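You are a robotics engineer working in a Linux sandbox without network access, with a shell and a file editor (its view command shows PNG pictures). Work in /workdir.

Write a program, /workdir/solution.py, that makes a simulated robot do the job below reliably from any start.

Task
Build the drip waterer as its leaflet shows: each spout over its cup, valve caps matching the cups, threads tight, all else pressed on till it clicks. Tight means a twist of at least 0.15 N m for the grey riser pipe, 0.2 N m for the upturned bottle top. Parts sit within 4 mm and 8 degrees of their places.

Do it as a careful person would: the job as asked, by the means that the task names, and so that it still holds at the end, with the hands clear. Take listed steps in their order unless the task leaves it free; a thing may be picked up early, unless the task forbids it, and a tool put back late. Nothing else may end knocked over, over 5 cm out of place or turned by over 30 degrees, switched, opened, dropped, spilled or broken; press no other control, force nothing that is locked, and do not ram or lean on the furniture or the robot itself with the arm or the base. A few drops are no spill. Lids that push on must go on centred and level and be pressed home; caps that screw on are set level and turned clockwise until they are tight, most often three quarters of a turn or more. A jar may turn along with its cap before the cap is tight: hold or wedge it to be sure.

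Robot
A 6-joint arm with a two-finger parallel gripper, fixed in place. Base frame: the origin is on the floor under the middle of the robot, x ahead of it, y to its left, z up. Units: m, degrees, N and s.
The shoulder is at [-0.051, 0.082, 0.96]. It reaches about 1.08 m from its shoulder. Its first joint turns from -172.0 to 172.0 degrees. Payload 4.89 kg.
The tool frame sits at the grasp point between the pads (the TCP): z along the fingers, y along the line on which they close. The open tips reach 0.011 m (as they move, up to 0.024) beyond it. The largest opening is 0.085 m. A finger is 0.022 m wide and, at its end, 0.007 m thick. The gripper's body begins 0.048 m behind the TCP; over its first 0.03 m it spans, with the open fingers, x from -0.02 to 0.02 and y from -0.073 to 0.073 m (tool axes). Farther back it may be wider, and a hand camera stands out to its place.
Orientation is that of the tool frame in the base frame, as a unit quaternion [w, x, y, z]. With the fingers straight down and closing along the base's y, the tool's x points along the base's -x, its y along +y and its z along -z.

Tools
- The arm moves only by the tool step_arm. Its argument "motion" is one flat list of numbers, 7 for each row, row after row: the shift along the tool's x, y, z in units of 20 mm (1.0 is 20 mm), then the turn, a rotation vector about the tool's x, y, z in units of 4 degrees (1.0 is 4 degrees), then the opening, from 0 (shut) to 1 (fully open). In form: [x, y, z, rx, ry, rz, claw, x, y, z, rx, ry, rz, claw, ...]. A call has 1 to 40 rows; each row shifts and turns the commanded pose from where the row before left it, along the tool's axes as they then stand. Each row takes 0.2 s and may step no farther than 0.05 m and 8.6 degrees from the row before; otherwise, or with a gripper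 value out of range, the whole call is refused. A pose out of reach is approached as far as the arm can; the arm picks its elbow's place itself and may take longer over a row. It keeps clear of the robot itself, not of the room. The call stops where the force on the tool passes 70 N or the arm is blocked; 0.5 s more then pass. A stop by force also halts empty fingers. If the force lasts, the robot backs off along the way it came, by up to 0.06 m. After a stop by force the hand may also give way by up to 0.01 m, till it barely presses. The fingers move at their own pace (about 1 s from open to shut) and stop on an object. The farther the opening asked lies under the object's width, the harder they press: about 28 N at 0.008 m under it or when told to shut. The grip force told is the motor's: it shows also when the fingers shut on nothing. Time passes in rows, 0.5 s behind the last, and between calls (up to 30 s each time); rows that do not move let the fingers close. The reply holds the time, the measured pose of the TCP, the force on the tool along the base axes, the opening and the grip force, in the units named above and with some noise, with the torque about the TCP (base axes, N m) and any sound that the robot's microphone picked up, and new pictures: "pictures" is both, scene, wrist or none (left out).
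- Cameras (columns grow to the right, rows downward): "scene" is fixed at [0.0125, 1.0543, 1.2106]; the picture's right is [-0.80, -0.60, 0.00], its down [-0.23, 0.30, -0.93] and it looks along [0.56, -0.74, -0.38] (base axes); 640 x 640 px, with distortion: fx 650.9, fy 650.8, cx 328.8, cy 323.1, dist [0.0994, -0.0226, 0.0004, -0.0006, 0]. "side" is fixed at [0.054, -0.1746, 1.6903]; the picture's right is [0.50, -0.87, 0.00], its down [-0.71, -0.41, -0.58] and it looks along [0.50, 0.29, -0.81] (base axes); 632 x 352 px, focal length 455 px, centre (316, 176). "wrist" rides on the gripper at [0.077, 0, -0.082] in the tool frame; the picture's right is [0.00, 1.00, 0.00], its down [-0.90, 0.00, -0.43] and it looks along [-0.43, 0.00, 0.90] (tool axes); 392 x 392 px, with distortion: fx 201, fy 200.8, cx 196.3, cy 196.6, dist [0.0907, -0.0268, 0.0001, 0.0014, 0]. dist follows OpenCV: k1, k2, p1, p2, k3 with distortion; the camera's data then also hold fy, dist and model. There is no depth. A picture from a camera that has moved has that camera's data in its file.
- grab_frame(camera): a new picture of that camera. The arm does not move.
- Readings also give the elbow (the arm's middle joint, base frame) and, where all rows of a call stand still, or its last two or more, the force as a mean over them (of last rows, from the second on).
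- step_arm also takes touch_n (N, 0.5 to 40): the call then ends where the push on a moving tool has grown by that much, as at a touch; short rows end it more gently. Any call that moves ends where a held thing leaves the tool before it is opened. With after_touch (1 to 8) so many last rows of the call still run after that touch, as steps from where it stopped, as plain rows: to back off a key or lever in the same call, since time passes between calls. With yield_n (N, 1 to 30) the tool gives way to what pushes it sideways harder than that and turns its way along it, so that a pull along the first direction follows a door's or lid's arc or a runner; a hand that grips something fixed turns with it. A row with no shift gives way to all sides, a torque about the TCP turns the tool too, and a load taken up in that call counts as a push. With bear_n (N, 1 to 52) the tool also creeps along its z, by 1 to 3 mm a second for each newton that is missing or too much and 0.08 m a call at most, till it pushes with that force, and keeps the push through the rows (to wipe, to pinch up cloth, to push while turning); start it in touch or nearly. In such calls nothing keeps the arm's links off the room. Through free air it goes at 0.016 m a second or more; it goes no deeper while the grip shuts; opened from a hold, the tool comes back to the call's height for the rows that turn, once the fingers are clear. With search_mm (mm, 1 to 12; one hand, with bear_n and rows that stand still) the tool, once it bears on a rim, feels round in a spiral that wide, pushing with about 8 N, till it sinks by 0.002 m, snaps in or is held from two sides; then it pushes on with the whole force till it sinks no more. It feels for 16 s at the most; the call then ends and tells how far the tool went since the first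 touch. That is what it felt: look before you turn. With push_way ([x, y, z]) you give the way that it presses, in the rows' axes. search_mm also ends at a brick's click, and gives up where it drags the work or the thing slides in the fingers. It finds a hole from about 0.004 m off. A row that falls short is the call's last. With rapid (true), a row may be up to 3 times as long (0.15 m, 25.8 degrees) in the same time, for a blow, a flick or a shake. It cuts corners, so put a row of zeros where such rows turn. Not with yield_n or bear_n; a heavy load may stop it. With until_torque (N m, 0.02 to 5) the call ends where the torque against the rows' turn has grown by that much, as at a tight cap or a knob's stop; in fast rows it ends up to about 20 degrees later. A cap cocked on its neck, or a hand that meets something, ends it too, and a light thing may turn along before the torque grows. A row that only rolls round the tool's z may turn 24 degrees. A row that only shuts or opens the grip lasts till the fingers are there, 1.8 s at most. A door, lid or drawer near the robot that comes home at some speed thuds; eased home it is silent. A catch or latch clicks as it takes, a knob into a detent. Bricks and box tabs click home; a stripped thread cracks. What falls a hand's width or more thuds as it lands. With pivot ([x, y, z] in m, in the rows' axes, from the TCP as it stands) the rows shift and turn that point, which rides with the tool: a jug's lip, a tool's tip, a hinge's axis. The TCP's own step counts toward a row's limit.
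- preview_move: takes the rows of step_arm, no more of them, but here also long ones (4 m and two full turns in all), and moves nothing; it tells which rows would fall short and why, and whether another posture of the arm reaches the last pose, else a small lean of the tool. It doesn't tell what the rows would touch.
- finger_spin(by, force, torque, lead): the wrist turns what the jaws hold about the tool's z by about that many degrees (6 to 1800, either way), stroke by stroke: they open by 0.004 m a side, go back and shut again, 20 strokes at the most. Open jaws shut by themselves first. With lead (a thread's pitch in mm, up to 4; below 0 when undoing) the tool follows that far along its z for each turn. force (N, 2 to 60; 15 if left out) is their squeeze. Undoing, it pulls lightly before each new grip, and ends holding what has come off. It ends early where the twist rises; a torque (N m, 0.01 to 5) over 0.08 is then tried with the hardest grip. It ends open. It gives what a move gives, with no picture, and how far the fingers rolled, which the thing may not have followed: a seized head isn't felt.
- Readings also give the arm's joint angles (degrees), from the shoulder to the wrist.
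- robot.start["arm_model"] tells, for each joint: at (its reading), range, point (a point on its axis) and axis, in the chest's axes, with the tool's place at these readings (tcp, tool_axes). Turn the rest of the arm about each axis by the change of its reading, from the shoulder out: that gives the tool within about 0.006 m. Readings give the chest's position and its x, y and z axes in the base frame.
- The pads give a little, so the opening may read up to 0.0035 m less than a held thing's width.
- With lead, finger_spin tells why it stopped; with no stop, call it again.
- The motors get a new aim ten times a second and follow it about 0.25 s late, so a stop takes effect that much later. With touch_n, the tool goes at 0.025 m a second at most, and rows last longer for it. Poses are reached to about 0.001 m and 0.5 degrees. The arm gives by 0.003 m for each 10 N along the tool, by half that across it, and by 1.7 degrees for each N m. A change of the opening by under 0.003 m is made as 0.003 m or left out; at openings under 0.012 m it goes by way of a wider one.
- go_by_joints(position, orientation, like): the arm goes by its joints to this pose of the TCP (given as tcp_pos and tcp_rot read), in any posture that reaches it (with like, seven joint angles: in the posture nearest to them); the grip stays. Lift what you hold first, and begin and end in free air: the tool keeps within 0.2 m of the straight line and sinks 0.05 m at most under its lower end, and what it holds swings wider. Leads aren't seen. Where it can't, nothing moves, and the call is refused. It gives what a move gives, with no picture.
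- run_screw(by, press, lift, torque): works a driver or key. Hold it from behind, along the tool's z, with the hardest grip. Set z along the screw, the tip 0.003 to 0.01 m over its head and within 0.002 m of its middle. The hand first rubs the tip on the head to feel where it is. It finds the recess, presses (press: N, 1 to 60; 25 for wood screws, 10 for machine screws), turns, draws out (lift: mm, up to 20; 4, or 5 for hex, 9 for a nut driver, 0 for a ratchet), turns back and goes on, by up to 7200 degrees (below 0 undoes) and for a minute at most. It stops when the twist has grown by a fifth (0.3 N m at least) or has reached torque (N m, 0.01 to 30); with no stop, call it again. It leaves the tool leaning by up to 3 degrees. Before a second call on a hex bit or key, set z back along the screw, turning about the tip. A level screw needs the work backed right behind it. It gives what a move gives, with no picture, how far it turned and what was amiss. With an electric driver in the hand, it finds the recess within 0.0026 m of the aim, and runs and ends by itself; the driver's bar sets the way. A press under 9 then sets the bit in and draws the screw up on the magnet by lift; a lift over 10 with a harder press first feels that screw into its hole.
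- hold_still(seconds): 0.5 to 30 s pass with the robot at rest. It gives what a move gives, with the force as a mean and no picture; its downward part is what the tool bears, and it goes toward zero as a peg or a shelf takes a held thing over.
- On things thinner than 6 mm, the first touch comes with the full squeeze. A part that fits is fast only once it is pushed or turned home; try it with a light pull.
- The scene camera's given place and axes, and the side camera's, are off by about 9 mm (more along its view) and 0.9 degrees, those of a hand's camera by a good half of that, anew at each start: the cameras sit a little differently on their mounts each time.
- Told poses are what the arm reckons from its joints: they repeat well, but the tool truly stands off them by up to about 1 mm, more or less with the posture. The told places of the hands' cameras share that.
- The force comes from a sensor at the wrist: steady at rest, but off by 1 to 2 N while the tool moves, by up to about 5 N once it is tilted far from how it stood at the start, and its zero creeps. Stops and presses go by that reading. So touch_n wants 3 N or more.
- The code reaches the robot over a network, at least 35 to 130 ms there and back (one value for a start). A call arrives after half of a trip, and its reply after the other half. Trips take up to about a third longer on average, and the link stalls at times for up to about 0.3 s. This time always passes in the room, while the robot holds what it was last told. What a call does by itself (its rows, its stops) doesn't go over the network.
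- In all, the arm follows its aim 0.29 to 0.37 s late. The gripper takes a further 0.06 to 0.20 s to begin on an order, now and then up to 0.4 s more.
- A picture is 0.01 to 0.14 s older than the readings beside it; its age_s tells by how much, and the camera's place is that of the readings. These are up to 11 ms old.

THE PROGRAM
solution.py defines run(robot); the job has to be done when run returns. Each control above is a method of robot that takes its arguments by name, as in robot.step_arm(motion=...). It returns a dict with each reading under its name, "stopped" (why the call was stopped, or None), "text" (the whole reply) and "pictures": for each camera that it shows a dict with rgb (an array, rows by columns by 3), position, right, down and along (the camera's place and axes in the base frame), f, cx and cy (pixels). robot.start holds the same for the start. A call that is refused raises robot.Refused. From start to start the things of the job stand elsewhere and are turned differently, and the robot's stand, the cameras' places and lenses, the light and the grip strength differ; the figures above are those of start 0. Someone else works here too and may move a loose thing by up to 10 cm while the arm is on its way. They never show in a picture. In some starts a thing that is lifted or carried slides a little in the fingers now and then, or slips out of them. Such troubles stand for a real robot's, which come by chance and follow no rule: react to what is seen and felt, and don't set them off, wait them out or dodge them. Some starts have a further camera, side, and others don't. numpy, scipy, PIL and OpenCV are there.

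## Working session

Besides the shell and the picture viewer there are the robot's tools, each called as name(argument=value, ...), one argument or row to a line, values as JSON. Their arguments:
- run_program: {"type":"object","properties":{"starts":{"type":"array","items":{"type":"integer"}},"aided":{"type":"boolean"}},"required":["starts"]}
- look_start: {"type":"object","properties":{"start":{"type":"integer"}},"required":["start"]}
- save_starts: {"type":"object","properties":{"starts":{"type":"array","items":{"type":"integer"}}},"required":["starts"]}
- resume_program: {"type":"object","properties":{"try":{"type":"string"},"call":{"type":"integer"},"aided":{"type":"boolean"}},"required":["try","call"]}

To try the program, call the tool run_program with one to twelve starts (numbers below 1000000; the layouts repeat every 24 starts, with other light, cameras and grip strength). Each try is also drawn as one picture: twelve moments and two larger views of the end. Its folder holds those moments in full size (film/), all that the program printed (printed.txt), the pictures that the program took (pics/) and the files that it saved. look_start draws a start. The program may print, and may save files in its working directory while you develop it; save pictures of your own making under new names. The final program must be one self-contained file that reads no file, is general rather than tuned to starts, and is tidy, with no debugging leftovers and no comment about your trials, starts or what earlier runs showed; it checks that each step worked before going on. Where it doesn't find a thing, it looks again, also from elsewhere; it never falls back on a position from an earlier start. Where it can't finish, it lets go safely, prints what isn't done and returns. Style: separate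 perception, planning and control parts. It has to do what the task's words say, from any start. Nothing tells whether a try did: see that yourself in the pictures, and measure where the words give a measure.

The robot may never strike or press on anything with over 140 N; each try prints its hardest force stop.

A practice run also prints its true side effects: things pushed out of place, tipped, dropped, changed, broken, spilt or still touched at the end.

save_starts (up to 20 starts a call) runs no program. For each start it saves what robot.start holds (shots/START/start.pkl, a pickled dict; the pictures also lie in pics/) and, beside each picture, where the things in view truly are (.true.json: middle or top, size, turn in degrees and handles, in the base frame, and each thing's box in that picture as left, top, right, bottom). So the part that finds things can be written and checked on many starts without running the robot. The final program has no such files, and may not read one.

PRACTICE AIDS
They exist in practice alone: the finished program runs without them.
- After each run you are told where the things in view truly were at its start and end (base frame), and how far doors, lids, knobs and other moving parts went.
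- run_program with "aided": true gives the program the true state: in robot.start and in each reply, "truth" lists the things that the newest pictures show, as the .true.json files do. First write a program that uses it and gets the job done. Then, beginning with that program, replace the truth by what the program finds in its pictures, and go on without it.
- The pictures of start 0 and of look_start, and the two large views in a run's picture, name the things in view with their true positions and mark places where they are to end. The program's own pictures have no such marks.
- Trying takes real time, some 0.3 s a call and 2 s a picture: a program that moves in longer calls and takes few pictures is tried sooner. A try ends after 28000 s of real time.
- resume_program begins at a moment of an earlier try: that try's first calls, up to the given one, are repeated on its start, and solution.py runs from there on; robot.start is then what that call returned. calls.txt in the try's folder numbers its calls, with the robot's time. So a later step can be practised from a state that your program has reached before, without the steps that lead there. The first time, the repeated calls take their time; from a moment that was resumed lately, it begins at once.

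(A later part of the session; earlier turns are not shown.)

```bash
cd /workdir && cat src/f_plan.py
```

```text
# ======================================================================================
# Planning
# ======================================================================================

HOVER, BACK_OFF, LIFT, RELEASE = 0.04, 0.06, 0.03, 0.010
CARRY_HEIGHT, TRAVEL_HEIGHT = 0.018, 0.13
STROKE_STEP, MOST_TURNING = 8, 2200
YAWS = (0, 180, 90, -90, 45, -45, 135, -135)


def cheapest(options, *stages):
    """Yields (cost, option) by rising cost. Each stage adds to the cost, and is reckoned only when needed."""
    heap = sorted((cost, index, 0, option) for index, (cost, option) in enumerate(options))
    while heap:
        cost, index, stage, option = heapq.heappop(heap)
        if stage == len(stages):
            yield cost, option
        elif (cost := cost + stages[stage](option)) < np.inf:
            heapq.heappush(heap, (cost, index, stage + 1, option))


def line(a, b, step=0.025):
    distance, angle = gap(a, b)
    count = int(max(distance / step, angle / 7)) + 1
    return [blend(a, b, (i + 1) / count) for i in range(count)]


def swing(a, b, step=0.032):
    """A path round the robot's first joint that turns the tool as evenly moving joints would."""
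    qa, qb = joints_for(a), joints_for(b)
    if qa is None or qb is None:
        return None
    start, end = (np.array([heading(p), np.hypot(*p[:2]), p[2]]) for p in (a[:3, 3] - SHOULDER, b[:3, 3] - SHOULDER))

    def poses(count):
        path = []
        for share in np.arange(1, count + 1) / count:
            bearing, radius, z = start + share * (end - start)
            pose = arm_frames(qa + share * (qb - qa))[-1]
            pose[:3, 3] = SHOULDER + apply(turn(Z, bearing), [radius, 0, z])
            path.append(pose)
        return path

    rough = [a, *poses(8)]
    largest = np.max([gap(p, q) for p, q in zip(rough, rough[1:])], axis=0)
    return poses(int(8 * max(largest / [step, 230 * step])) + 1)


class Space:
    """Tells how far the robot, with what it carries, keeps from the obstacles."""

    def __init__(self, obstacles, opening, part=None, hold=None):
        self.obstacles, self.spheres, self.loaded = obstacles, hand_spheres(round(opening * 1000)), part is not None
        if self.loaded:
            self.spheres = np.r_[self.spheres, np.c_[apply(hold, part.kind.spheres[:, :3]), part.kind.spheres[:, 3]]]

    def hand_gaps(self, tool):
        near = self.obstacles.near(apply(tool, -0.05 * Z), 0.22)
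        return (near.distances(apply(tool, self.spheres[:, :3])) - self.spheres[:, 3]).min(axis=1)

    def gaps(self, tool):
        """The gaps to the obstacles near the hand and the arm's least gap; negative if out of reach."""
        q = joints_for(tool)
        if q is None:
            return np.array([-1.0])
        arm = arm_spheres(q)
        return np.r_[self.hand_gaps(tool), (self.obstacles.distance(arm[:, :3]) - arm[:, 3]).min() - 0.005]

    def crowding(self, *tools):
        """A cost that grows as the gaps shrink, and is infinite where the robot does not fit."""
        cost = 0.0
        for tool in tools:
            gaps = self.gaps(tool)
            if gaps.min() < 0.0015:
                return np.inf
            cost += (np.maximum(1 - gaps / 0.014, 0) ** 2).sum()
        return cost

    def is_clear(self, start, path, margin):
        """Whether the path keeps that gap. The less the gap, the closer it is tried, so as not to skip a thin thing."""
        steps = (line(a, b, 0.01 + 2 * max(margin, 0)) for a, b in zip([start, *path], path))
        return all(self.gaps(tool).min() > margin for tool in itertools.chain.from_iterable(steps))

    def margin(self, tool):
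        """The gap that a way from or to that pose has to keep."""
        return min(0.012, self.gaps(tool).min() - 0.002)

    def bridge(self, start, across, end):
        """The path from start to end by way of the poses across, or None if it is not clear."""
        up, down, margins = line(start, across[0]), line(across[-1], end), (self.margin(start), self.margin(end))
        legs = (across[0], across, max(min(margins), 0.004)), (start, up, margins[0]), (across[-1], down, margins[1])
        return [*up, *across, across[-1], *down] if all(self.is_clear(*leg) for leg in legs) else None

    def sagged(self, start, across, end, floor):
        """The poses across, let down as near to the floor and the obstacles as a gentle slope allows."""
        drops = []
        for tool in across:
            drop, most = 0.0, bottom(self.spheres, tool) - floor
            while drop < most and (room := self.hand_gaps(raised(tool, -drop)).min(initial=1) - CARRY_HEIGHT) > 0.002:
                drop += room
            drops.append(min(drop, most))
        for i, pose in ((0, start), (-1, end)):
            drops[i] = min(drops[i], across[i][2, 3] - pose[2, 3])
        index = np.arange(len(across))
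        drops = (drops + 0.014 * np.maximum(np.abs(index - index[:, None]) - 1, 0)).min(axis=1)
        return [raised(tool, -drop) for tool, drop in zip(across, drops)]

    def routes(self, start, end, floor):
        """Clear paths that rise, swing above the floor and come down again, the lowest first. A load keeps low."""
        if self.gaps(end).min() < 0:
            return
        direct = swing(start, end) if gap(start, end)[0] < 0.05 else None
        if direct and self.is_clear(start, direct, min(self.margin(start), self.margin(end))):
            yield direct
        detours = itertools.product((0, 0.03, 0.06, 0.1, 0.15, 0.21, 0.27, 0.33), (0, 0.06, 0.14, 0.25))
        for rise, pull in sorted(detours, key=lambda detour: detour[0] + detour[1] * (1 + self.loaded)):
            vias = []
            for pose in (start, end):
                out = (pose[:3, 3] - SHOULDER) * [1, 1, 0]
                inward = -unit(out) * np.clip(np.linalg.norm(out) - 0.5, -pull / 2, pull)
                vias.append(shift(*inward + max(floor + rise - bottom(self.spheres, pose), 0) * Z) @ pose)
            across = swing(*vias, 0.016 if self.loaded else 0.032)
            if across and (path := self.bridge(start, across := [vias[0], *across], end)):
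                yield self.loaded and self.bridge(start, self.sagged(start, across, end, floor), end) or path


class Grasp:
    """A way to hold a part: the tool's pose in the part's frame, and the openings of the fingers.

    Either the fingertips go past that height on the part's axis by depth, or, to keep them off the table where the
    part lies, only the corners of the pads bite past its axis by that much, and cover it evenly about that height.
    """

    def __init__(self, height, width, depth, play, bearing, lean, bite=None):
        self.key, self.bearing, self.lean = (height, depth, play, lean, bite), bearing, lean
        self.width, self.opening = width, min(width + 2 * play, MAX_OPENING)
        aside = 0.0
        if bite:
            sine, cosine = abs(np.sin(np.radians(lean))), np.cos(np.radians(lean))
            along_tip, along_side = min(bite * sine / abs(cosine), PAD_WIDTH * sine), bite * abs(cosine) / sine
            height += np.sign(cosine) * (along_tip - along_side - PAD_WIDTH * sine) / 2
            aside, depth = np.sign(lean) * (PAD_WIDTH / 2 * abs(cosine) - bite), 0.0
        pads = flat(0, 0, height, bearing) @ shift(aside) @ FLIP @ turn(Y, lean)
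        self.tool = pads @ shift(z=depth - tip_reach(width))

    def fits(self, kind):
        """Whether nothing but the pads comes near the part itself."""
        return all(Space(kind.solids, opening).hand_gaps(self.tool).min() > 0.0014
                   for opening in (self.width + 0.008, self.opening))


def is_handy(part, pose):
    """Whether the part, taken at that pose, is held exactly enough to go straight to its place."""
    return pose[2, 2] > 0.98 or part.kind in (PIPE, BOTTLE, STRAINER)


def posture_cost(tool):
    """Upright hands with the wrist in mid range are the most exact."""
    q = joints_for(tool)
    return (angle_between(tool[:3, 2], -Z) / 45) ** 2 + 0.3 * (q[5] / 170) ** 2 + max(25 - q[2], 0) / 20


def holding_cost(tool):
    """A part sits best between fingers that close along a level line."""
    return posture_cost(tool) + 3 * abs(tool[2, 1])


class Planner:
    """Chooses viewpoints, grasps and places in the scene as it is known."""

    def __init__(self, scene, ignored=None):
        self.scene, self.ignored = scene, ignored

    def obstacles(self, *without):
        return Solids.join([self.scene.room, self.scene.solids(self.ignored, *without)])

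    def viewpoints(self, thing, target, distance, yaw, pitch):
        """Tool poses from which the camera sees the target, those nearest to the wish first."""
        space, screen = Space(self.obstacles(), MAX_OPENING), self.obstacles(thing)
        sight = apply(turn(Y, -12), Z)
        wishes = itertools.product(range(-180, 180, 20), range(-45, 31, 15), (0, 0.04, 0.1))
        for turned, pitched, farther in sorted(wishes, key=lambda w: abs(w[0]) + abs(w[1] - pitch) * 1.5 + 400 * w[2]):
            facing = turn(Z, heading(target - SHOULDER) + yaw + turned) @ FLIP @ turn(Y, pitched)
            tool = shift(*target - apply(facing, CAMERA_MOUNT[:3, 3] + (distance + farther) * sight)) @ facing
            eye = apply(tool, CAMERA_MOUNT[:3, 3])
            if space.gaps(tool).min() > 0.02 and not screen.hide(target[None] + 0.03 * unit(eye - target), eye)[0]:
                yield tool

    def grasps(self, part, pose):
        """The grasps of the part at that pose that the arm can reach from above, with their costs."""
        sides, leans = range(0, 360, 15), (0, 12, 24, 36, 50) if pose[2, 2] > 0 else (180, 145, 130)
        holds = [(0.2 * rank, grip, None) for rank, grip in enumerate(part.kind.grips)]
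        if abs(pose[2, 2]) < 0.9:
            sides = heading(pose[2, :3]) + np.array([0, -8, 8, -16, 16, -24, 24])
            leans = (20, 35, 45, 55, 70, 90, 110, 125, 145, 160)
            slim = dict.fromkeys(grip[:2] for grip in part.kind.grips if grip[1] < 0.023)
            holds += [(0.2 * rank + cost, (*grip, 0), bite)
                      for rank, grip in enumerate(slim) for cost, bite in ((0.4, 0.007), (0.8, 0.0045))]
        options = itertools.product(holds, sides, leans, (1, -1), (0.008, 0.004))
        for (cost, grip, bite), side, lean, sign, play in options:
            grasp = Grasp(*grip, play, side + 90 * (1 - sign), sign * lean, bite)
            tool = pose @ grasp.tool
            if tool[2, 2] < -0.5 and (lean or sign > 0) and joints_for(tool) is not None:
                misses = sum(np.less(gap(tool, missed), (0.005, 10)).all() for missed in part.missed)
                yield cost + 0.8 * (play < 0.008) + 2 * misses + holding_cost(tool), grasp

    def settings(self, part, goal, hold, opening):
        """The tool poses that set the held part at its goal, with their costs, the best first."""
        obstacles = self.obstacles(part)
        hand, loaded = Space(obstacles, opening), Space(obstacles, opening, part, hold)
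        tools = [goal @ turn(Z, spin) @ inverse(hold) for spin in (range(0, 360, 15) if part.kind.symmetric else [0])]
        options = [(holding_cost(tool), tool) for tool in tools if tool[2, 2] < -0.4 and joints_for(tool) is not None]
        return cheapest(options, lambda tool: hand.crowding(tool, tool @ shift(z=-BACK_OFF))
                        + loaded.crowding(raised(tool, HOVER)))

    def picks(self, part, pose, *stages):
        """The grasps that can take the part from that pose, the best first; the stages add further costs."""
        obstacles = self.obstacles(part)

        def approach(grasp):
            return Space(obstacles, grasp.opening).crowding(pose @ grasp.tool, pose @ grasp.tool @ shift(z=-BACK_OFF))

        def lift(grasp):
            if not grasp.fits(part.kind):
                return np.inf
            return Space(obstacles, grasp.width).crowding(pose @ grasp.tool, raised(pose @ grasp.tool, LIFT))

        return cheapest(self.grasps(part, pose), *stages[:-1], approach, lift, *stages[-1:])

    def transfers(self, part, pose, goal):
        """The grasps that can take the part from the pose to the goal, the best first."""
        costs = {}

        def least(grasp):
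            return (grasp.lean / 45) ** 2 if goal[2, 2] > 0.9 else 0.0

        def setting(grasp):
            key = grasp.key if part.kind.symmetric else (grasp.key, grasp.bearing)
            if key not in costs:
                costs[key] = next(self.settings(part, goal, inverse(grasp.tool), grasp.width + RELEASE), [np.inf])[0]
            return costs[key] - least(grasp)

        return self.picks(part, pose, lambda grasp: least(grasp) if least(grasp) < 2.2 else np.inf, setting)

    def transfer_cost(self, part, pose, goal):
        return next(self.transfers(part, pose, goal), [np.inf])[0]

    def effort(self, part, without=None):
        """The cost of moving the part to its goal or else to a stopover, if need be without some other part."""
        planner, goal = Planner(self.scene, without), self.scene.goal(part)
        straight = planner.transfer_cost(part, part.pose, goal) if is_handy(part, part.pose) else np.inf
        return straight if straight < 5 else min(5 + next(planner.picks(part, part.pose), [10])[0], straight)

    def in_the_way(self, part):
        """The loose parts that should be moved first: those that could roll away, then one that crowds the hand."""
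        places = [part.centre, self.scene.goal(part)[:3, 3]]
        near = [other for other in self.scene.parts if other.pose is not None and other is not part
                and not other.fixed and other.kind is not SPOUT and other.solids.distance(places).min() < 0.12]
        yield from [other for other in near
                    if self.scene.is_perched(other) and other.solids.distance([part.centre])[0] < 0.06]
        if near and (effort := self.effort(part)) > 4:
            eased, other = min(((self.effort(part, other), other) for other in near), key=first)
            if eased < effort - 2:
                yield other

    def free_spots(self, part):
        """Points of the table that are far from other things and easy to reach, the best first."""
        scene = self.scene
        points = PlanView([], scene.low + 0.07, scene.high - 0.07, 0.02).grid.reshape(-1, 3) + scene.level * Z
        room = np.minimum(scene.solids(part).distance(points + 0.01 * Z), 0.13)
        costs = -room + 0.25 * np.abs(np.linalg.norm((points - SHOULDER)[:, :2], axis=1) - 0.6)
        costs += 0.03 * np.linalg.norm(points - scene.base.centre, axis=1)
        spots = []
        for i in np.argsort(costs):
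            if room[i] > part.kind.radius + 0.012 and all(np.linalg.norm(points[i] - spot) > 0.08 for spot in spots):
                spots.append(points[i])
        return spots[:4]

    def resting_places(self, part):
        """Poses in which the part can be left on free spots of the table, last of them tilted as it now is."""
        kind = part.kind
        rests = [rest for rest, _, _ in kind.rests if rest[2, 3] < 0.005 or rest[2, 2] < 0.9]
        if abs(part.pose[2, 2]) < 0.9 or kind is SPOUT:
            centred = shift(*-part.centre[:2], -bottom(kind.spheres, part.pose)) @ part.pose
            rests.append(turn(Z, -heading(centred[:3, 2])) @ centred)
        for spot, rest in itertools.product(self.free_spots(part), rests):
            for yaw in [0] if kind.symmetric and rest[2, 2] > 0.9 else YAWS:
                yield flat(*spot, heading(spot - SHOULDER) + yaw) @ rest

    def stopovers(self, part):
        """Poses, with their joints, at which a part that can't go straight to its goal can be taken anew.

        A spout can only stand on its stem, though turned any way. Failing all else, the part is laid down elsewhere.
        """
        goal = self.scene.goal(part)
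        places = [(goal @ turn(Z, yaw), part.joint._replace(force=4)) for yaw in YAWS if part.kind is SPOUT]
        places += [(pose, ON_TABLE) for pose in self.resting_places(part) if part.kind is not SPOUT or pose[2, 2] < 0.9]
        handy = [place for place in places if is_handy(part, place[0])][:16]
        others = [place for place in places if not is_handy(part, place[0])][:32]
        for index, (pose, joint) in enumerate(handy + others) if next(self.picks(part, part.pose), None) else ():
            if self.transfer_cost(part, part.pose, pose) < np.inf:
                if index >= len(handy) or self.transfer_cost(part, pose, goal) < np.inf:
                    yield pose, joint

    def spout_rank(self, spout, goal):
        """How early a loose spout should go: first one on the base, then the easy ones, last those fallen or lost."""
        if spout.pose is None or spout.failures > 2 and gap(spout.pose, goal)[0] > 0.01:
            return 40 + spout.failures
        if self.scene.base.solids.distance([spout.centre * [1, 1, 0] + self.scene.level * Z])[0] < 0.01:
            return np.linalg.norm(spout.pose[:3, 3] - goal[:3, 3]) - 1
        return min(self.transfer_cost(spout, spout.pose, goal), 20) if is_handy(spout, spout.pose) else 30

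    def pressings(self, part):
        """Tool poses with the shut fingertips on the top of the part, the best first."""
        space = Space(self.obstacles(part), 0)
        tools = [part.pose @ Grasp(part.kind.top, 0, 0, 0, bearing, lean).tool
                 for bearing in range(0, 360, 15) for lean in (0, -10, 10)]
        options = [(posture_cost(tool) + 20 * (1 + tool[2, 2]), tool) for tool in tools if joints_for(tool) is not None]
        return cheapest(options, lambda tool: space.crowding(tool, raised(tool, 0.02)))

    def base_grips(self):
        """Grasps of the base by its last spout fitting, with the fingers closing along its length, the best first."""
        base = self.scene.base
        grasps = [Grasp(0.036, 0.017, 0.008, 0.008, bearing, lean) for bearing in (90, -90) for lean in (0, -15, 15)]
        tools = [(base.pose @ shift(STATIONS[-1], SPOUT_ROW) @ grasp.tool, grasp) for grasp in grasps]
        return cheapest(((posture_cost(tool), (tool, grasp)) for tool, grasp in tools if joints_for(tool) is not None),
                        lambda option: Space(self.obstacles(base), option[1].opening).crowding(option[0]))

    def strokes(self, part):
        """The longest run of tool poses that turns the part clockwise about its own axis, and their opening."""
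        width = part.kind.grips[0][1]
        best, opening = [], width + 0.018
        space = Space(self.obstacles(part), opening)
        upright = shift(*part.pose[:3, 3])
        for lean in (0, 15, -15, 30, -30, 45, -45):
            tools = [upright @ Grasp(part.kind.top - 0.025, width, 0.012, 0, -bearing, lean).tool
                     for bearing in range(0, 360, STROKE_STEP)]
            rolls = [joints_for(tool)[5] if space.gaps(tool).min() > 0.006 else None for tool in tools]
            run = []
            for i in list(range(len(tools))) * 2:
                joined = rolls[i] is not None and rolls[i - 1] is not None and abs(rolls[i] - rolls[i - 1]) < 90
                run = run + [tools[i]] if joined else []
                best = max(best, run[:38], key=len)
            if len(best) * STROKE_STEP >= 100 - abs(lean):
                break
        return best, opening
```

```bash
cd /workdir && cat src/h_skills.py
```

```text
def probes(capture, reach=(0.006, 0.003)):
    """Offsets across and along the fingers' line whose captures cover an ellipse, the likeliest first."""
    grid = np.array([(i + j % 2 / 2, 0.866 * j) for i in range(-4, 5) for j in range(-3, 4)]) * 1.7 * capture
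    spread = np.linalg.norm(grid / reach, axis=1)
    return grid[np.argsort(spread, kind="stable")][:(spread < 1).sum()]


class Hand:
    """Moves through the known scene and handles the parts, with a check on each step."""

    def __init__(self, arm, planner):
        self.arm, self.planner, self.scene = arm, planner, planner.scene
        self.part, self.hold, self.origin = None, None, None
        self.width = self.tare = 0.0

    def move(self, poses, **options):
        """Follows the poses and tells whether it got to their end. A lost part is reckoned to be straight below."""
        finished = self.arm.follow(poses, **options)
        part = self.part
        if part is not None:
            part.pose = self.arm.pose @ self.hold
            if self.arm.opening < 0.5 * self.width or "left the tool" in str(self.arm.reading["stopped"]):
                part.pose = shift(*(part.centre - apply(self.origin, part.kind.centre))[:2]) @ self.origin
                self.part = None
                raise Trouble("it slipped out of the fingers")
        return finished

    def go(self, end, step=0.02):
        """A short straight move through free air."""
        if not self.move(line(self.arm.aim, end, step) + [end]):
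            raise Trouble("the arm was stopped")

    def feel(self, end, force, step=0.0015):
        """A slow straight move; tells whether it ended at a touch."""
        return not self.move(line(self.arm.aim, end, step), touch_n=force)

    def space(self, opening):
        return Space(self.planner.obstacles(self.part), opening, self.part, self.hold)

    def travel(self, end, opening=None):
        """Goes to the pose by a clear way, if there is one."""
        low = self.part is not None and all(thing.pose is not None for thing in self.scene.things)
        floor = self.scene.level + (CARRY_HEIGHT if low else TRAVEL_HEIGHT)
        for path in itertools.islice(self.space(opening or self.arm.opening).routes(self.arm.aim, end, floor), 5):
            if self.arm.reaches(path):
                self.arm.asked = opening or self.arm.asked
                if not self.move(path + [end]):
                    raise Trouble("the arm was stopped on its way")
                return True
        return False

    def reach_one_of(self, options, pose_of, tries=8):
        """Travels to the first of the options that there is a way to, and gives that option."""
        for option in itertools.islice(options, tries):
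            if self.travel(*pose_of(option)):
                return option
        raise Trouble("the arm finds no way there")

    def close_on(self, part, tool, width):
        """Goes in along the fingers and shuts them on the part."""
        self.go(tool @ shift(z=min((inverse(tool) @ self.arm.aim)[2, 3], 0)))
        self.tare = self.arm.reading["ft_force"][2]
        blocked = self.feel(tool, 8, step=0.005)
        self.width = 0.0 if blocked else self.arm.grip(0)
        if abs(self.width - width) > 0.002 + 0.04 * width:
            part.missed.append(tool)
            raise Trouble("the fingers met something" if blocked else "the fingers did not get hold of it")
        self.part, self.hold, self.origin, part.in_vain = part, inverse(tool) @ part.pose, part.pose, 0

    def lift(self):
        """Raises the held part till it is well clear of what it stood on or in."""
        space, poses = self.space(self.width), [raised(self.arm.aim, share * LIFT) for share in (0.5, 0.67, 0.83, 1)]
        self.go(next((pose for pose in poses if space.hand_gaps(pose).min(initial=1) > 0.012), poses[-1]), step=0.01)

    def is_jammed(self):
        """Whether the weight shows that the held spout has brought the rack along."""
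        DEBUG("weight", self.part.name, round(self.tare - self.arm.reading["ft_force"][2], 1))
        return self.part.kind is SPOUT and self.tare - self.arm.reading["ft_force"][2] > 2.5

    def lift_off(self):
        """Lifts the part that was just taken. One that jams on its peg is set back and rocked loose as it rises."""
        part, start, foot = self.part, self.arm.aim, shift(*apply(self.part.pose, 0.008 * Z))
        self.lift()
        if not self.is_jammed():
            return
        top = self.arm.aim
        self.go(start, step=0.003)
        tilts = [turn(apply(turn(Z, 45 * i), X), min(i, 4, 35 - i)) for i in range(36)]
        self.move([raised(foot, 0.0004 * i) @ tilt @ inverse(foot) @ start for i, tilt in enumerate(tilts)])
        self.go(top, step=0.01)
        if self.is_jammed():
            self.go(start, step=0.003)
            self.release()
            part.missed.append(start)
            raise Trouble("it sticks on its peg")

    def release(self, opening=None):
        self.arm.grip(opening or self.width + RELEASE)
        self.part = None

    def back_off(self):
        self.go(self.arm.aim @ shift(z=-BACK_OFF), step=0.012)

    def let_go(self):
        self.release()
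        self.back_off()

    def drag(self, thing, tool, width, way):
        """Takes hold of a large thing and slides it over the table."""
        self.close_on(thing, tool, width)
        self.part = None
        self.feel(shift(*way) @ tool, 35, step=0.003)
        thing.pose = shift(*(self.arm.pose - tool)[:2, 3]) @ thing.pose
        self.let_go()

    def down(self):
        """The way down in the tool's axes."""
        return [float(v) for v in -self.arm.aim[2, :3]]

    def touch_down(self, tool, joint):
        """Lowers the held part towards that pose till it touches, and gives the height at which it did."""
        self.go(raised(tool, self.arm.aim[2, 3] - tool[2, 3]), step=0.01)
        self.feel(raised(tool, -0.003), joint.force, step=0.001)
        DEBUG("lowered", ((self.arm.pose - tool)[:3, 3] * 1000).round(1), self.arm.reading["ft_force"])
        return self.arm.pose[2, 3] - tool[2, 3]

    def rise(self, height):
        self.go(raised(self.arm.aim, height), step=0.01)

    def lower(self, tool, joint, tries):
        """Lowers the held part onto its seat, trying round about where it meets a rim; tells whether it slid on.

        A touch beside the seat tells how far the part has slid in the fingers. It comes first at a thread, which
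        takes its part in by little, and else only after a miss.
        """
        if joint.fixing != "screw":
            if self.touch_down(tool, joint) < joint.play:
                return True
            self.rise(joint.entry + 0.002)
        sideways = unit(tool[:3, 1] * [1, 1, 0])
        slide = np.clip(self.touch_down(shift(*joint.rim * sideways) @ tool, joint) - joint.entry, -0.003, 0.02)
        if joint.fixing == "screw" or slide > 0.002:
            self.hold, tool = inverse(raised(tool, slide)) @ tool @ self.hold, raised(tool, slide)
        for across, aside in probes(joint.capture)[:tries]:
            self.rise(tool[2, 3] + joint.entry + 0.005 - self.arm.aim[2, 3])
            if self.touch_down(shift(*across * np.cross(sideways, Z) + aside * sideways) @ tool, joint) < joint.play:
                return True
        return False

    def push_home(self):
        """Pushes down ever harder until there is a click."""
        for force in (22, 40):
            if not self.arm.clicked:
                self.feel(raised(self.arm.aim, -0.008 - 0.0003 * force), force)
                DEBUG("pushed", force, self.arm.pose[:3, 3].round(4), self.arm.sounds)
        if not self.arm.clicked:
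            self.move([self.arm.aim] * 8, bear_n=52, push_way=self.down())
            DEBUG("borne", self.arm.pose[:3, 3].round(4), self.arm.sounds, self.arm.reading["ft_force"])
            self.move([self.arm.aim] * 5, bear_n=2, push_way=self.down())

    def press(self, part):
        """Presses the part home with the shut fingertips."""
        self.arm.grip(0)
        self.arm.sounds.clear()
        _, tool = self.reach_one_of(self.planner.pressings(part), lambda option: [raised(option[1], 0.012)])
        if not self.feel(raised(tool, -0.008), 5):
            raise Trouble("it is not there to be pressed")
        DEBUG("top", ((self.arm.pose - tool)[:3, 3] * 1000).round(1))
        self.push_home()
        self.go(raised(tool, 0.03), step=0.01)

    def screw(self, part, seat):
        """Turns the part clockwise, stroke by stroke, until it is tight; a cocked thread is undone and begun anew."""
        strokes, opening = self.planner.strokes(part)
        if len(strokes) < 4:
            raise Trouble("there is no room to turn it")
        self.reach_one_of([strokes[0]], lambda tool: [tool @ shift(z=-BACK_OFF), opening])
        if self.feel(strokes[0], 5, step=0.005):
            raise Trouble("the fingers met something")
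        count = int(np.ceil(MOST_TURNING / STROKE_STEP / (len(strokes) - 1)))
        tight = any(self.stroke(part, strokes, opening) for _ in range(count))
        home = part.pose[2, 3] - seat[2, 3] < 0.004
        if tight and not home:
            for _ in range(count // 3):
                self.stroke(part, strokes[::-1], opening, undoing=True)
        self.back_off()
        if not (tight and home):
            raise Trouble("its thread is cocked" if tight else "it does not get tight")

    def twist(self, part):
        """The reading of the torque about the part's axis."""
        lever = (self.arm.pose - part.pose)[:3, 3]
        return self.arm.reading["torque"][2] + np.cross(lever, self.arm.reading["ft_force"])[2]

    def stroke(self, part, tools, opening, undoing=False):
        """Grips the part at the first of the poses and turns it through them; tells whether it got tight."""
        def nearest():
            return int(np.argmin([gap(tool, self.arm.aim)[1] for tool in tools]))

        if nearest():
            self.move([*tools[nearest()::-1], tools[0]])
        unloaded, enough = self.twist(part), part.joint.torque + 0.05
        if abs(self.arm.grip(0) - part.kind.grips[0][1]) > 0.006:
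            raise Trouble("the fingers did not get hold of it")
        start, most = self.arm.pose[2, 3], -np.inf
        for limit in [0.6] if undoing else [0.08, 0.1, 0.12, 0.14]:
            if most > unloaded + enough or nearest() > len(tools) - 3:
                break
            ahead = [raised(tool, self.arm.aim[2, 3] - tool[2, 3]) for tool in tools[nearest() + 1:]]
            stopped = not self.move(ahead, bear_n=2 if undoing else 5, push_way=self.down(), until_torque=limit)
            if stopped and not undoing:
                most = self.tighten(part, unloaded, (len(tools) - 1 - nearest()) * STROKE_STEP)
        DEBUG("stroke", nearest(), "lean", round(angle_between(tools[0][:3, 2], -Z)), round((start - self.arm.pose[2, 3]) * 1000, 1), "over seat", round((part.pose - self.scene.goal(part))[2, 3] * 1000 - (start - self.arm.pose[2, 3]) * 1000, 1), round(unloaded, 2), self.arm.reading["torque"], self.arm.reading["ft_force"])
        part.pose = raised(part.pose, self.arm.pose[2, 3] - start)
        self.arm.grip(opening)
        DEBUG("twist", round(most - unloaded, 2), round(most - self.twist(part), 2))
        return most > max(unloaded, self.twist(part)) + enough

    def tighten(self, part, unloaded, room):
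        """Turns on in small steps till the twist is well over the thread's need, or stays low; gives its highest."""
        axis, aim, twists = shift(*part.pose[:3, 3]), self.arm.aim, [0.0]
        for angle in range(2, room + 1, 2):
            self.move([axis @ turn(Z, -angle) @ inverse(axis) @ aim] * 2)
            twists.append(self.twist(part) - unloaded)
            if twists[-1] > part.joint.torque + 0.09 or (len(twists) > 6 and max(twists[-4:]) < 0.085):
                break
        DEBUG("twists", np.round(twists, 2))
        return unloaded + max(twists)


class Scout:
    """Takes the camera to where it sees a thing, and keeps the scene up to date."""

    def __init__(self, hand):
        self.hand, self.arm, self.planner, self.scene = hand, hand.arm, hand.planner, hand.scene
        self.camera = Camera(self.arm.reading["pictures"]["wrist"])

    def look(self):
        return View(self.camera, self.arm.photograph(), self.arm.opening)

    def look_at(self, thing, target, distance, wishes):
        """A view of the target for each wish of (yaw, pitch) that can be met more or less."""
        views = []
        for wish in wishes:
            fresh = (tool for tool in self.planner.viewpoints(thing, target, distance, *wish)
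                     if all(gap(tool, view.tool)[1] > 25 for view in views))
            if any(self.hand.travel(tool) for tool in itertools.islice(fresh, 8)):
                views.append(self.look())
        return views

    def look_from(self, tools):
        """Views from poses high over everything."""
        views = []
        for tool in tools:
            path = swing(self.arm.aim, tool)
            if path is not None and self.arm.reaches(path):
                self.hand.move(path + [tool])
                views.append(self.look())
        return views

    def sweep(self, height, across=(0.3, 0.6)):
        """Views of the whole table, in rows along it."""
        (x0, y0), (x1, y1) = self.scene.low, self.scene.high
        views, space = [], self.hand.space(MAX_OPENING)
        for share in across:
            row = np.linspace(y0 + 0.12, y1 - 0.12, int((y1 - y0) / 0.7 / height))
            for y in row if self.arm.aim[1, 3] < row.mean() else row[::-1]:
                tools = (flat(*(1 - pull) * np.array([x0 + share * (x1 - x0), y]), self.scene.level + height + rise)
                         @ FLIP @ turn(Y, -3) for rise in (0, 0.14) for pull in (0, 0.08, 0.16))
                if any(space.gaps(tool).min() > 0.02 and self.hand.travel(tool) for tool in tools):
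                    views.append(self.look())
        return views

    def find_table(self):
        self.arm.grip(MAX_OPENING)
        height = max(self.arm.aim[2, 3], SHOULDER[2] + 0.12)
        self.hand.go(raised(self.arm.aim, height - self.arm.aim[2, 3]))
        for bearings in ((60, 30, 0, -30), (-60, -15, 15, 45, 90)):
            views = self.look_from(flat(*SHOULDER[:2], height, bearing) @ shift(0.46) @ FLIP @ turn(Y, 5)
                                   for bearing in bearings)
            if self.scene.find_table(views, np.arange(0.4, SHOULDER[2], 0.02)):
                return views
        raise Trouble("the table is not to be seen")

    def survey(self):
        """Finds the table and all things on it, and calibrates the camera's mount on the base."""
        scene, base = self.scene, self.scene.base
        views = self.find_table()
        for across in ((0.3, 0.6), (0.45, 0.8)):
            views += self.sweep(0.34, across)
            if scene.find_base(views):
                break
        else:
            raise Trouble("the base is not to be seen")
        scene.settle(scene.leaflet, scene.search(scene.leaflet, scene.plan_view(views, 0.006)))
        views += self.look_at(base, base.centre, 0.31, ((-110, 0), (-55, -15), (0, -30), (0, 15), (55, -15), (110, 0)))
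        if not scene.calibrate(views):
            raise Trouble("the pictures of the base do not agree")
        scene.find_things(views)
        for thing in scene.things:
            if thing.quality < thing.kind.sure and not scene.is_on_rack(thing):
                with contextlib.suppress(Trouble):
                    self.locate(thing)

    def inspect(self, thing, pose, upset=False):
        """Looks closely at where the thing is thought to be, and gives the best fit thereabouts with its views."""
        centre, distance = apply(pose, thing.kind.centre), max(0.22, 0.1 + thing.kind.radius)
        views = self.look_at(thing, centre, distance, ((-70, -15), (70, -15), (0, 0)))
        row = self.scene.refine(thing, pose, views, upset)
        DEBUG("confirm", thing.name, round(row[0], 2), "moved", (row[1][:3, 3] - pose[:3, 3]).round(4), ERR(thing, row[1]))
        return row

    def search_plans(self, thing, views):
        """Maps to search in: round where the thing last was, then of the whole table, from new views as needed."""
        cell = 0.006 if thing.kind.radius > 0.1 else 0.003
        if thing.pose is not None:
            around = thing.centre
            yield self.scene.plan_view(views, cell, around, 0.15)
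            wider = self.look_at(thing, around, 0.36, ((0, 0), (-100, 0), (100, 0)))
            yield self.scene.plan_view(wider, cell, around, 0.3)
        yield self.scene.plan_view(self.sweep(0.34), cell)
        yield self.scene.plan_view(self.sweep(0.2, (0.25, 0.55, 0.8)), cell)

    def sightings(self, thing):
        """Close looks at the places where the thing may be: first where it was, then wherever the pictures suggest."""
        scene, views, empty = self.scene, [], []
        if thing.pose is not None:
            row = self.inspect(thing, thing.pose, thing.upset)
            views = row[2]
            yield row
        if scene.is_on_rack(thing):
            before = thing.pose
            with contextlib.suppress(Trouble):
                self.locate(scene.rack)
            if apart(SPOUT, before, thing.pose) > 0.002:
                yield self.inspect(thing, thing.pose, thing.upset)
        for plan in self.search_plans(thing, views):
            for _ in range(2):
                quality, pose, _ = scene.search(thing, plan, empty, upset=True)
                DEBUG("searched for", thing.name, round(quality, 2), None if pose is None else pose[:3, 2:].T.round(3).tolist())
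                if quality < 0.2:
                    break
                row = self.inspect(thing, pose, upset=True)
                yield row
                nearby = scene.plan_view(row[2], plan.cell, apply(pose, thing.kind.centre), thing.kind.radius + 0.04)
                yield scene.search(thing, nearby, upset=True)
                empty.append(thing.kind.solids.moved(pose).grown(0.01))

    def locate(self, thing):
        """Finds the thing; where no sighting is sure, the best one has to do."""
        rows = []
        for row in self.sightings(thing):
            if self.scene.settle(thing, row, thing.kind.sure):
                return
            rows.append(row)
        if not rows or not self.scene.settle(thing, max(rows, key=first), 0.3):
            thing.pose = thing.pose if thing is self.scene.base else None
            raise Trouble("it is not to be found")

    def look_elsewhere(self, part):
        """Searches the rest of the table for a part that can't be got hold of, for it may have been mistaken."""
        plan = self.scene.plan_view(self.sweep(0.34), 0.003)
        quality, pose, _ = self.scene.search(part, plan, [part.solids.grown(0.03)], upset=True)
        DEBUG("elsewhere", part.name, round(quality, 2), ERR(part, pose))
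        if quality > 0.3:
            self.scene.settle(part, self.inspect(part, pose, upset=True), part.kind.sure)

    def still_there(self, thing, view):
        """The thing's pose as this view has it, or None if it is no longer where it was."""
        pose = self.scene.checked(thing, view)
        DEBUG("check", thing.name, None if pose is None else ((pose - thing.pose)[:3, 3] * 1000).round(1), ERR(thing, pose))
        return pose

    def notices_slide(self, view):
        """Whether the view shows that a held spout has moved in the fingers; the hold is then put right."""
        hand = self.hand
        watched = hand.part.kind is SPOUT and faces_camera(hand.hold)
        pose = slid_spout(view.tool @ hand.hold, view) if watched else None
        if pose is not None:
            hand.part.pose, hand.hold = pose, inverse(view.tool) @ pose
        return pose is not None

    def sees_in_place(self, part):
        """Whether the part shows at its place, from here or else from close by. A cup's handle needs the latter."""
        if not part.name.endswith("cup") and self.still_there(part, self.look()) is not None:
            return True
        return self.confirms(part, self.inspect(part, part.pose))

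    def confirms(self, part, row):
        return row[0] > 0.25 and self.scene.is_seated(part, row[1])

    def review(self):
        """Looks the waterer over, and unmarks the parts that show to be out of their places."""
        scene, base = self.scene, self.scene.base
        views = self.look_at(base, base.centre + 0.05 * Z, 0.32, ((-90, -15), (0, -15), (90, -15)))
        scene.settle(base, scene.refine(base, base.pose, views))
        covered = [part.beneath for part in scene.parts if part.fixed]
        for part in scene.parts:
            near = scene.views_of(part, part.pose, views) if part.fixed and part not in covered else []
            if near and not self.confirms(part, scene.try_pose(part, part.pose, near)):
                DEBUG("doubt", part.name, round(scene.try_pose(part, part.pose, near)[0], 2))
                part.fixed = self.confirms(part, self.inspect(part, part.pose))
```

```bash
cd /workdir && cat src/b_models.py; cat dev/wp.py; cat dev/r1.sh
```

```text
# ======================================================================================
# Models of the parts. Each stands on its origin with z up, as it does in the finished waterer.
# ======================================================================================

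class Kind:
    """The model of a thing.

    rests: the ways it may rest, as (pose on a level face, [(colour, height) to look for], step of yaws to try);
    those without colours are only reckoned with once it has fallen.
    grips: where the fingers may take it, as (height on its axis, width there, how far the tips go past it).
    symmetric: turning it about its own z changes nothing.
    sure: the quality of a fit from which on it is no chance likeness.
    """

    def __init__(self, shapes, rests=(), grips=(), symmetric=True, sure=0.4):
        self.shapes, self.grips, self.symmetric, self.sure = shapes, grips, symmetric, sure
        self.solids = Solids.join(shape.solids for shape in shapes)
        self.spheres = self.solids.spheres() if grips else None
        ends = np.concatenate([apply(pose, [half, -half]) for pose, half in zip(self.solids.poses, self.solids.halves)])
        self.centre = (ends.min(axis=0) + ends.max(axis=0)) / 2
        self.radius = np.linalg.norm(ends - self.centre, axis=1).max()
        self.top = ends[:, 2].max()
        self.width = np.ptp(ends, axis=0)[:2].min()
        self.colours = {shape.colour: Solids.join(s.solids for s in shapes if s.colour == shape.colour)
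                        for shape in shapes}
        self.rests = [(shift(*-apply(pose, self.centre)[:2]) @ pose, *search) for pose, *search in rests]


def resting(tilt, height, axis=Y):
    return shift(z=height) @ turn(axis, tilt)


def arc(centre, radii, angles):
    """Points of an ellipse in the x-z plane."""
    angles = np.radians(angles)
    return np.c_[centre[0] + radii[0] * np.cos(angles), 0 * angles, centre[1] + radii[1] * np.sin(angles)]


UPRIGHT = np.eye(4)
COLOUR_ORDER = ("red", "yellow", "blue", "white")
STATIONS = (-0.095, -0.020, 0.055, 0.130)
CUP_ROW, SPOUT_ROW, VALVE_ROW = -0.0417, 0.018, 0.056
STUD_X, DRAIN_X = -0.165, 0.178
SLATE_TOP, SHOULDER_TOP, PIPE_LENGTH, BOTTLE_LENGTH = 0.018, 0.044, 0.110, 0.125
SILL_DEPTH, SILL_HEIGHTS = 0.046, np.array([0.175, 0.213])
RACK_TOP, PEG_LENGTH, RACK_PEGS = 0.012, 0.012, (-0.09, -0.03, 0.03, 0.09)


def fitting(x, y, body, stem, top):
    profile = [(body, SLATE_TOP), (body, SHOULDER_TOP), (stem, SHOULDER_TOP), (stem, top)]
    return Lathe("brass", profile, (x, y), trust=0.3)


BASE = Kind([Slab("slate", (-0.2, 0.2), (-0.0785, 0.0785), (0, 0.017), trust=0.15),
             Slab("tray", (-0.1317, 0.1667), (-0.0757, -0.0077), (0.017, 0.026),
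                  [(x, CUP_ROW, 0.0214) for x in STATIONS]),
             Tube("copper", [(STUD_X, VALVE_ROW, 0.03), (DRAIN_X, VALVE_ROW, 0.03)], 0.006, trust=0.1),
             *(fitting(x, SPOUT_ROW, 0.0085, 0.003, 0.058) for x in STATIONS),
             *(fitting(x, VALVE_ROW, 0.010, 0.0026, 0.055) for x in STATIONS),
             fitting(STUD_X, VALVE_ROW, 0.016, 0.0073, 0.055), fitting(DRAIN_X, VALVE_ROW, 0.010, 0.005, 0.055)],
            [(UPRIGHT, [("tray", 0.025), ("slate", 0.016)], 4)], symmetric=False)
RACK = Kind([Slab("wood", (-0.040, 0.110), (-0.125, 0.125), (0, RACK_TOP)),
             *(Lathe("wood", [(0.003, RACK_TOP), (0.003, RACK_TOP + PEG_LENGTH)], (0, y), trust=0)
               for y in RACK_PEGS)],
            [(UPRIGHT, [("wood", 0.011)], 6)], symmetric=False)
RACK_TURNED = flat(2 * RACK.centre[0], 0, 0, 180)
BLOCK = Kind([Slab("wood", (-0.030, 0.030), (-0.04, 0.04), (0, 0.030), [(0, 0, 0.0066)]),
              Slab("wood", (-0.115, -0.030), (-0.04, 0.04), (0, 0.012)),
              Lathe("wood", [(0.0106, 0.012), (0.0106, 0.0305)], (-0.078, 0))],
             [(UPRIGHT, [("wood", 0.011)], 6)], symmetric=False)
LEAFLET = Kind([Slab("paper", (0.002, 0.299), (-0.21, 0.21), (-0.004, 0), lean=60),
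                *(Slab("paper", (x, 0.205), (-0.21, 0.21), (0, 1.6 * x), trust=0) for x in (0.004, 0.04, 0.08, 0.12))],
               [(UPRIGHT, [("paper", 0.002)], 6)], symmetric=False)


def pegs_of(rack):
    return [rack @ shift(0, y, RACK_TOP) for y in RACK_PEGS]


def cup(colour):
    body = [(0.0200, 0), (0.0234, 0.012), (0.0266, 0.024), (0.0270, 0.036), (0.0258, 0.0525)]
    return Kind([Lathe(colour, body), Lathe("plant", [(0.021, 0.0526), (0.020, 0.066), (0.010, 0.074)], trust=0),
                 Tube(colour, arc((0.028, 0.034), (0.014, 0.0125), np.linspace(-85, 85, 6)), 0.003)],
                [(UPRIGHT, [(colour, 0.02), ("plant", 0.062)], 360),
                 *((resting(90, 0.027) @ turn(Z, roll), [], 0) for roll in (58, -58, 140, -140))],
                [(0.033, 0.054, 0.009), (0.004, 0.050, 0.009)], symmetric=False)


def cap(colour, radius, height):
    return Kind([Lathe(colour, [(radius, 0), (radius, height)])],
                [(UPRIGHT, [(colour, 0.012)], 360), (resting(90, radius), [], 0)],
                [(0.012, 2 * radius, 0.0085), *((level, 2 * radius, 0.004) for level in (0.012, 0.0065, 0.0145))],
                sure=0.55)


CAP_WALL = Lathe.spin(np.tile([[0.008, 0.004], [0.008, 0.016]], (8, 1)), np.arange(16) * np.pi / 8)
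SPOUT = Kind([Lathe("black", [(0.0088, 0), (0.0088, 0.026)]),
              Tube("copper", [(0, 0, 0.026), *arc((0.030, 0.075), (0.030, 0.030), np.linspace(180, 0, 9))], 0.005),
              Lathe("black", [(0.004, 0.060), (0.0058, 0.066), (0.0058, 0.075)], (0.060, 0), trust=0.5)],
             [(resting(side, 0.008, X), [], 0) for side in (92, -92)],
             [(0.037, 0.010, 0.006), (0.05, 0.010, 0.012), (0.068, 0.010, 0.018), (0.016, 0.0176, 0.005)],
             symmetric=False, sure=0.5)
LOOSE_SPOUT = shift(z=0.014) @ turn(Y, 4.5) @ shift(z=-0.012)  # how it leans on its stem till it is pushed home
PIPE = Kind([Lathe("grey", [(0.016, 0), (0.016, 0.030), (0.012, 0.030), (0.012, 0.0933), (0.014, 0.0933),
                            (0.014, 0.0974), (0.0106, 0.0974), (0.0106, PIPE_LENGTH)])],
            [(UPRIGHT, [("grey", 0.015), ("grey", 0.085)], 360), (resting(92.7, 0.0175), [("grey", 0.016)], 10)],
            [(height, 0.024, depth) for height in (0.074, 0.056) for depth in (0.013, 0.008, 0.004)])
STRAINER = Kind([Lathe("steel", [(0.005, 0), (0.005, 0.025)], trust=0.5),
                 Lathe("orange", [(0.0075, 0.025), (0.0083, 0.027), (0.0083, 0.0365), (0.0075, 0.0392),
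                                  (0.006, 0.041)])],
                [(UPRIGHT, [("orange", 0.033)], 360), (resting(83, 0.005), [("orange", 0.008)], 15)],
                [(0.033, 0.0166, 0.0035)])
BOTTLE = Kind([Lathe("green", [(0.015, 0), (0.015, 0.022), (0.0205, 0.034), (0.0255, 0.046), (0.0285, 0.058),
                               (0.0285, BOTTLE_LENGTH)])],
              [(resting(0, 0.012), [("green", 0.06), ("green", 0.12)], 360),
               (resting(90, 0.0285), [("green", 0.028)], 10)],
              [(height, 0.057, depth) for height in (0.085, 0.105, 0.070) for depth in (0.016, 0.008)])
LID = Kind([Lathe("green", [(0.025, 0), (0.025, 0.0055), (0.030, 0.0055), (0.030, 0.0105), (0.009, 0.014),
                            (0.009, 0.030)])],
           [(UPRIGHT, [("green", 0.009)], 360)], [(0.024, 0.018, depth) for depth in (0.008, 0.004)])


# How a part joins the waterer. entry: the height over its seat at which it can first touch anything;
# play: the most by which it stands over its seat once it has slid on; capture: how far off it still slides on;
# rim: how far off it rests squarely on the rim; force: the push that slides it on; torque: a thread's least twist.
Joint = namedtuple("Joint", "fixing entry play capture rim force torque", defaults=[0.0])
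ON_TABLE = Joint("rest", 0.006, 0.02, 0.002, 0.0, 4)


def leaflet_steps():
    """The parts in the leaflet's order, as (name, kind, place in the frame of the base, joint)."""
    riser = flat(STUD_X, VALVE_ROW, SHOULDER_TOP)
    bottle = riser @ shift(z=0.098)
    in_well, on_stem = Joint("rest", 0.008, 0.003, 0.0015, 0.008, 8), Joint("press", 0.013, 0.0075, 0.0015, 0.006, 10)
    in_socket = Joint("push", 0.014, 0.008, 0.0012, 0.006, 10)
    stations = list(zip(COLOUR_ORDER, STATIONS))
    return [*((f"{colour} cup", cup(colour), flat(x, CUP_ROW, SLATE_TOP, -60), in_well) for colour, x in stations),
            *((f"{colour} valve cap", cap(colour, 0.0111, 0.021), flat(x, VALVE_ROW, SHOULDER_TOP), on_stem)
              for colour, x in stations),
            *((f"{colour} cup's spout", SPOUT, flat(x, SPOUT_ROW, SHOULDER_TOP, -90), in_socket)
              for colour, x in stations),
            ("drain cap", cap("black", 0.010, 0.020), flat(DRAIN_X, VALVE_ROW, SHOULDER_TOP), on_stem),
            ("riser pipe", PIPE, riser, Joint("screw", 0.011, 0.0092, 0.001, 0.0125, 6, 0.15)),
            ("strainer", STRAINER, riser @ shift(z=0.085), Joint("rest", 0.025, 0.005, 0.0015, 0.009, 6)),
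            ("bottle top", BOTTLE, bottle, Joint("screw", 0.0285, 0.0111, 0.001, 0.0125, 6, 0.2)),
            ("lid", LID, bottle @ shift(z=0.118), Joint("press", 0.007, 0.004, 0.0015, 0.006, 8))]
# wp.py RUN START call,call,..|a-b [cols] [size]: raw wrist pictures of a run
import sys,cv2,numpy as np,glob
r='/workdir/runs/%03d_start%s/'%(int(sys.argv[1]),sys.argv[2]); cols=int(sys.argv[4]) if len(sys.argv)>4 else 4; S=int(sys.argv[5]) if len(sys.argv)>5 else 300
files=sorted(glob.glob(r+'pics/*_wrist.png'),key=lambda f:int(f.split('/')[-1].split('_')[0]))[1:]
calls=[(int(l.split()[0]),float(l.split()[1])) for l in open(r+'calls.txt') if 'grab_frame' in l]; assert len(files)==len(calls),(len(files),len(calls))
if '-' in sys.argv[3]:
    a,b=map(int,sys.argv[3].split('-')); ks=[k for k,c in enumerate(calls) if a<=c[0]<=b]
else: ks=[min(range(len(calls)),key=lambda k:abs(calls[k][0]-int(c))) for c in sys.argv[3].split(',')]
ims=[]
for k in ks:
    im=cv2.resize(cv2.imread(files[k]),(S,S),interpolation=cv2.INTER_AREA if S<392 else cv2.INTER_CUBIC)
    cv2.putText(im,'#%d %ds'%calls[k],(4,16),0,0.5,(0,255,255),2); ims.append(im)
ims+=[ims[0]*0]*(-len(ims)%cols)
cv2.imwrite('/workdir/v/a.png',np.vstack([np.hstack(ims[i:i+cols]) for i in range(0,len(ims),cols)]))
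#!/bin/bash
# first round only
dev/sh.sh $1 $2 | awk '/^review/{n++} n<1' | grep -v "searched for\|PREVIEW\|stops so far: [0-9]*, the hardest at [0-9]* N$" | cut -c1-${3:-165}
```

```bash
cd /workdir && awk '{print}' runs/043_start185/calls.txt | awk '$2>1900' | grep -n "" | awk -F: '{print $2}' | awk '{printf "%s/%s%s ", $1, int($2), substr($4,1,1)} END {print ""}' | cut -c1-2500; python dev/wp.py 43 185 106,117,120,123,135,143,146,149,191,199,202,205 4 320
```

```text
905/1902s 906/1904s 907/1906s 908/1906p 909/1907s 910/1909s 911/1913s 912/1914s 913/1916s 914/1916p 915/1920s 916/1920g 917/1921p 918/1925s 919/1926g 920/1926p 921/1929s 922/1929g 923/1959p 924/1962s 925/1962g 926/1964s 927/1967s 928/1969s 929/1971s 930/1971p 931/1972s 932/1973s 933/1978s 934/1980s 935/1981s 936/1982p 937/1986s 938/1986g 939/1986p 940/1991s 941/1991g 942/1991p 943/1994s 944/1994g 945/2024p 946/2027s 947/2027g 948/2028s 949/2031s 950/2033s 951/2035s 952/2035p 953/2036s 954/2037s 955/2042s 956/2043s 957/2045s 958/2045p 959/2049s 960/2049g 961/2050p 962/2054s 963/2055g 964/2055p 965/2058s 966/2058g 967/2088p 968/2090s 969/2090g 970/2092s 971/2095s 972/2097s 973/2098s 974/2098p 975/2100s 976/2101s 977/2106s 978/2107s 979/2109s 980/2109p 981/2113s 982/2113g 983/2114p 984/2118s 985/2119g 986/2119p 987/2122s 988/2122g 989/2124s 990/2124p 991/2128s 992/2128g 993/2128p 994/2133s 995/2133g 996/2133p 997/2136s 998/2136g 999/2166p 1000/2169s 1001/2169g 1002/2170s 1003/2173s 1004/2175s 1005/2177s 1006/2177p 1007/2178s 1008/2179s 1009/2184s 1010/2186s 1011/2188s 1012/2188p 1013/2192s 1014/2192g 1015/2192p 1016/2197s 1017/2197g 1018/2197p 1019/2200s 1020/2200g 1021/2231p 1022/2233s 1023/2233g 1024/2234s 1025/2238s 1026/2240s 1027/2241s 1028/2241p 1029/2242s 1030/2243s 1031/2248s 1032/2249s 1033/2252s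 1034/2252p 1035/2256s 1036/2256g 1037/2256p 1038/2261s 1039/2261g 1040/2261p 1041/2264s 1042/2264g 1043/2267p 1044/2270s 1045/2270g 1046/2271p 1047/2275s 1048/2276g 1049/2276p 1050/2279s 1051/2279g 1052/2309p 1053/2312s 1054/2312g 1055/2313s 1056/2316s 1057/2318s 1058/2319s 1059/2319p 1060/2321s 1061/2322s 1062/2327s 1063/2328s 1064/2330s 1065/2330p 1066/2334s 1067/2334g 1068/2335p 1069/2340s 1070/2340g 1071/2340p 1072/2343s 1073/2343g 1074/2373p 1075/2376s 1076/2376g 1077/2377s 1078/2380s 1079/2382s 1080/2383s 1081/2383p 1082/2385s 1083/2386s 1084/2391s 1085/2392s 1086/2394s 1087/2395p 1088/2399s 1089/2399g 1090/2399p 1091/2404s 1092/2404g 1093/2404p 1094/2407s 1095/2407g 1096/2437p 1097/2440s 1098/2440g 1099/2441s 1100/2444s 1101/2446s 1102/2448s 1103/2448p 1104/2449s 1105/2450s 1106/2455s 1107/2456s 1108/2458s 1109/2458p 1110/2462s 1111/2462g 1112/2463p 1113/2468s 1114/2468g 1115/2468p 1116/2471s 1117/2471g 1118/2473s 1119/2473p 1120/2477s 1121/2477g 1122/2477p 1123/2482s 1124/2482g 1125/2483p 1126/2486s 1127/2486g 1128/2516p 1129/2518s 1130/2518g 1131/2520s 1132/2523s 1133/2525s 1134/2526s 1135/2526p 1136/2527s 1137/2528s 1138/2533s 1139/2535s 1140/2537s
```

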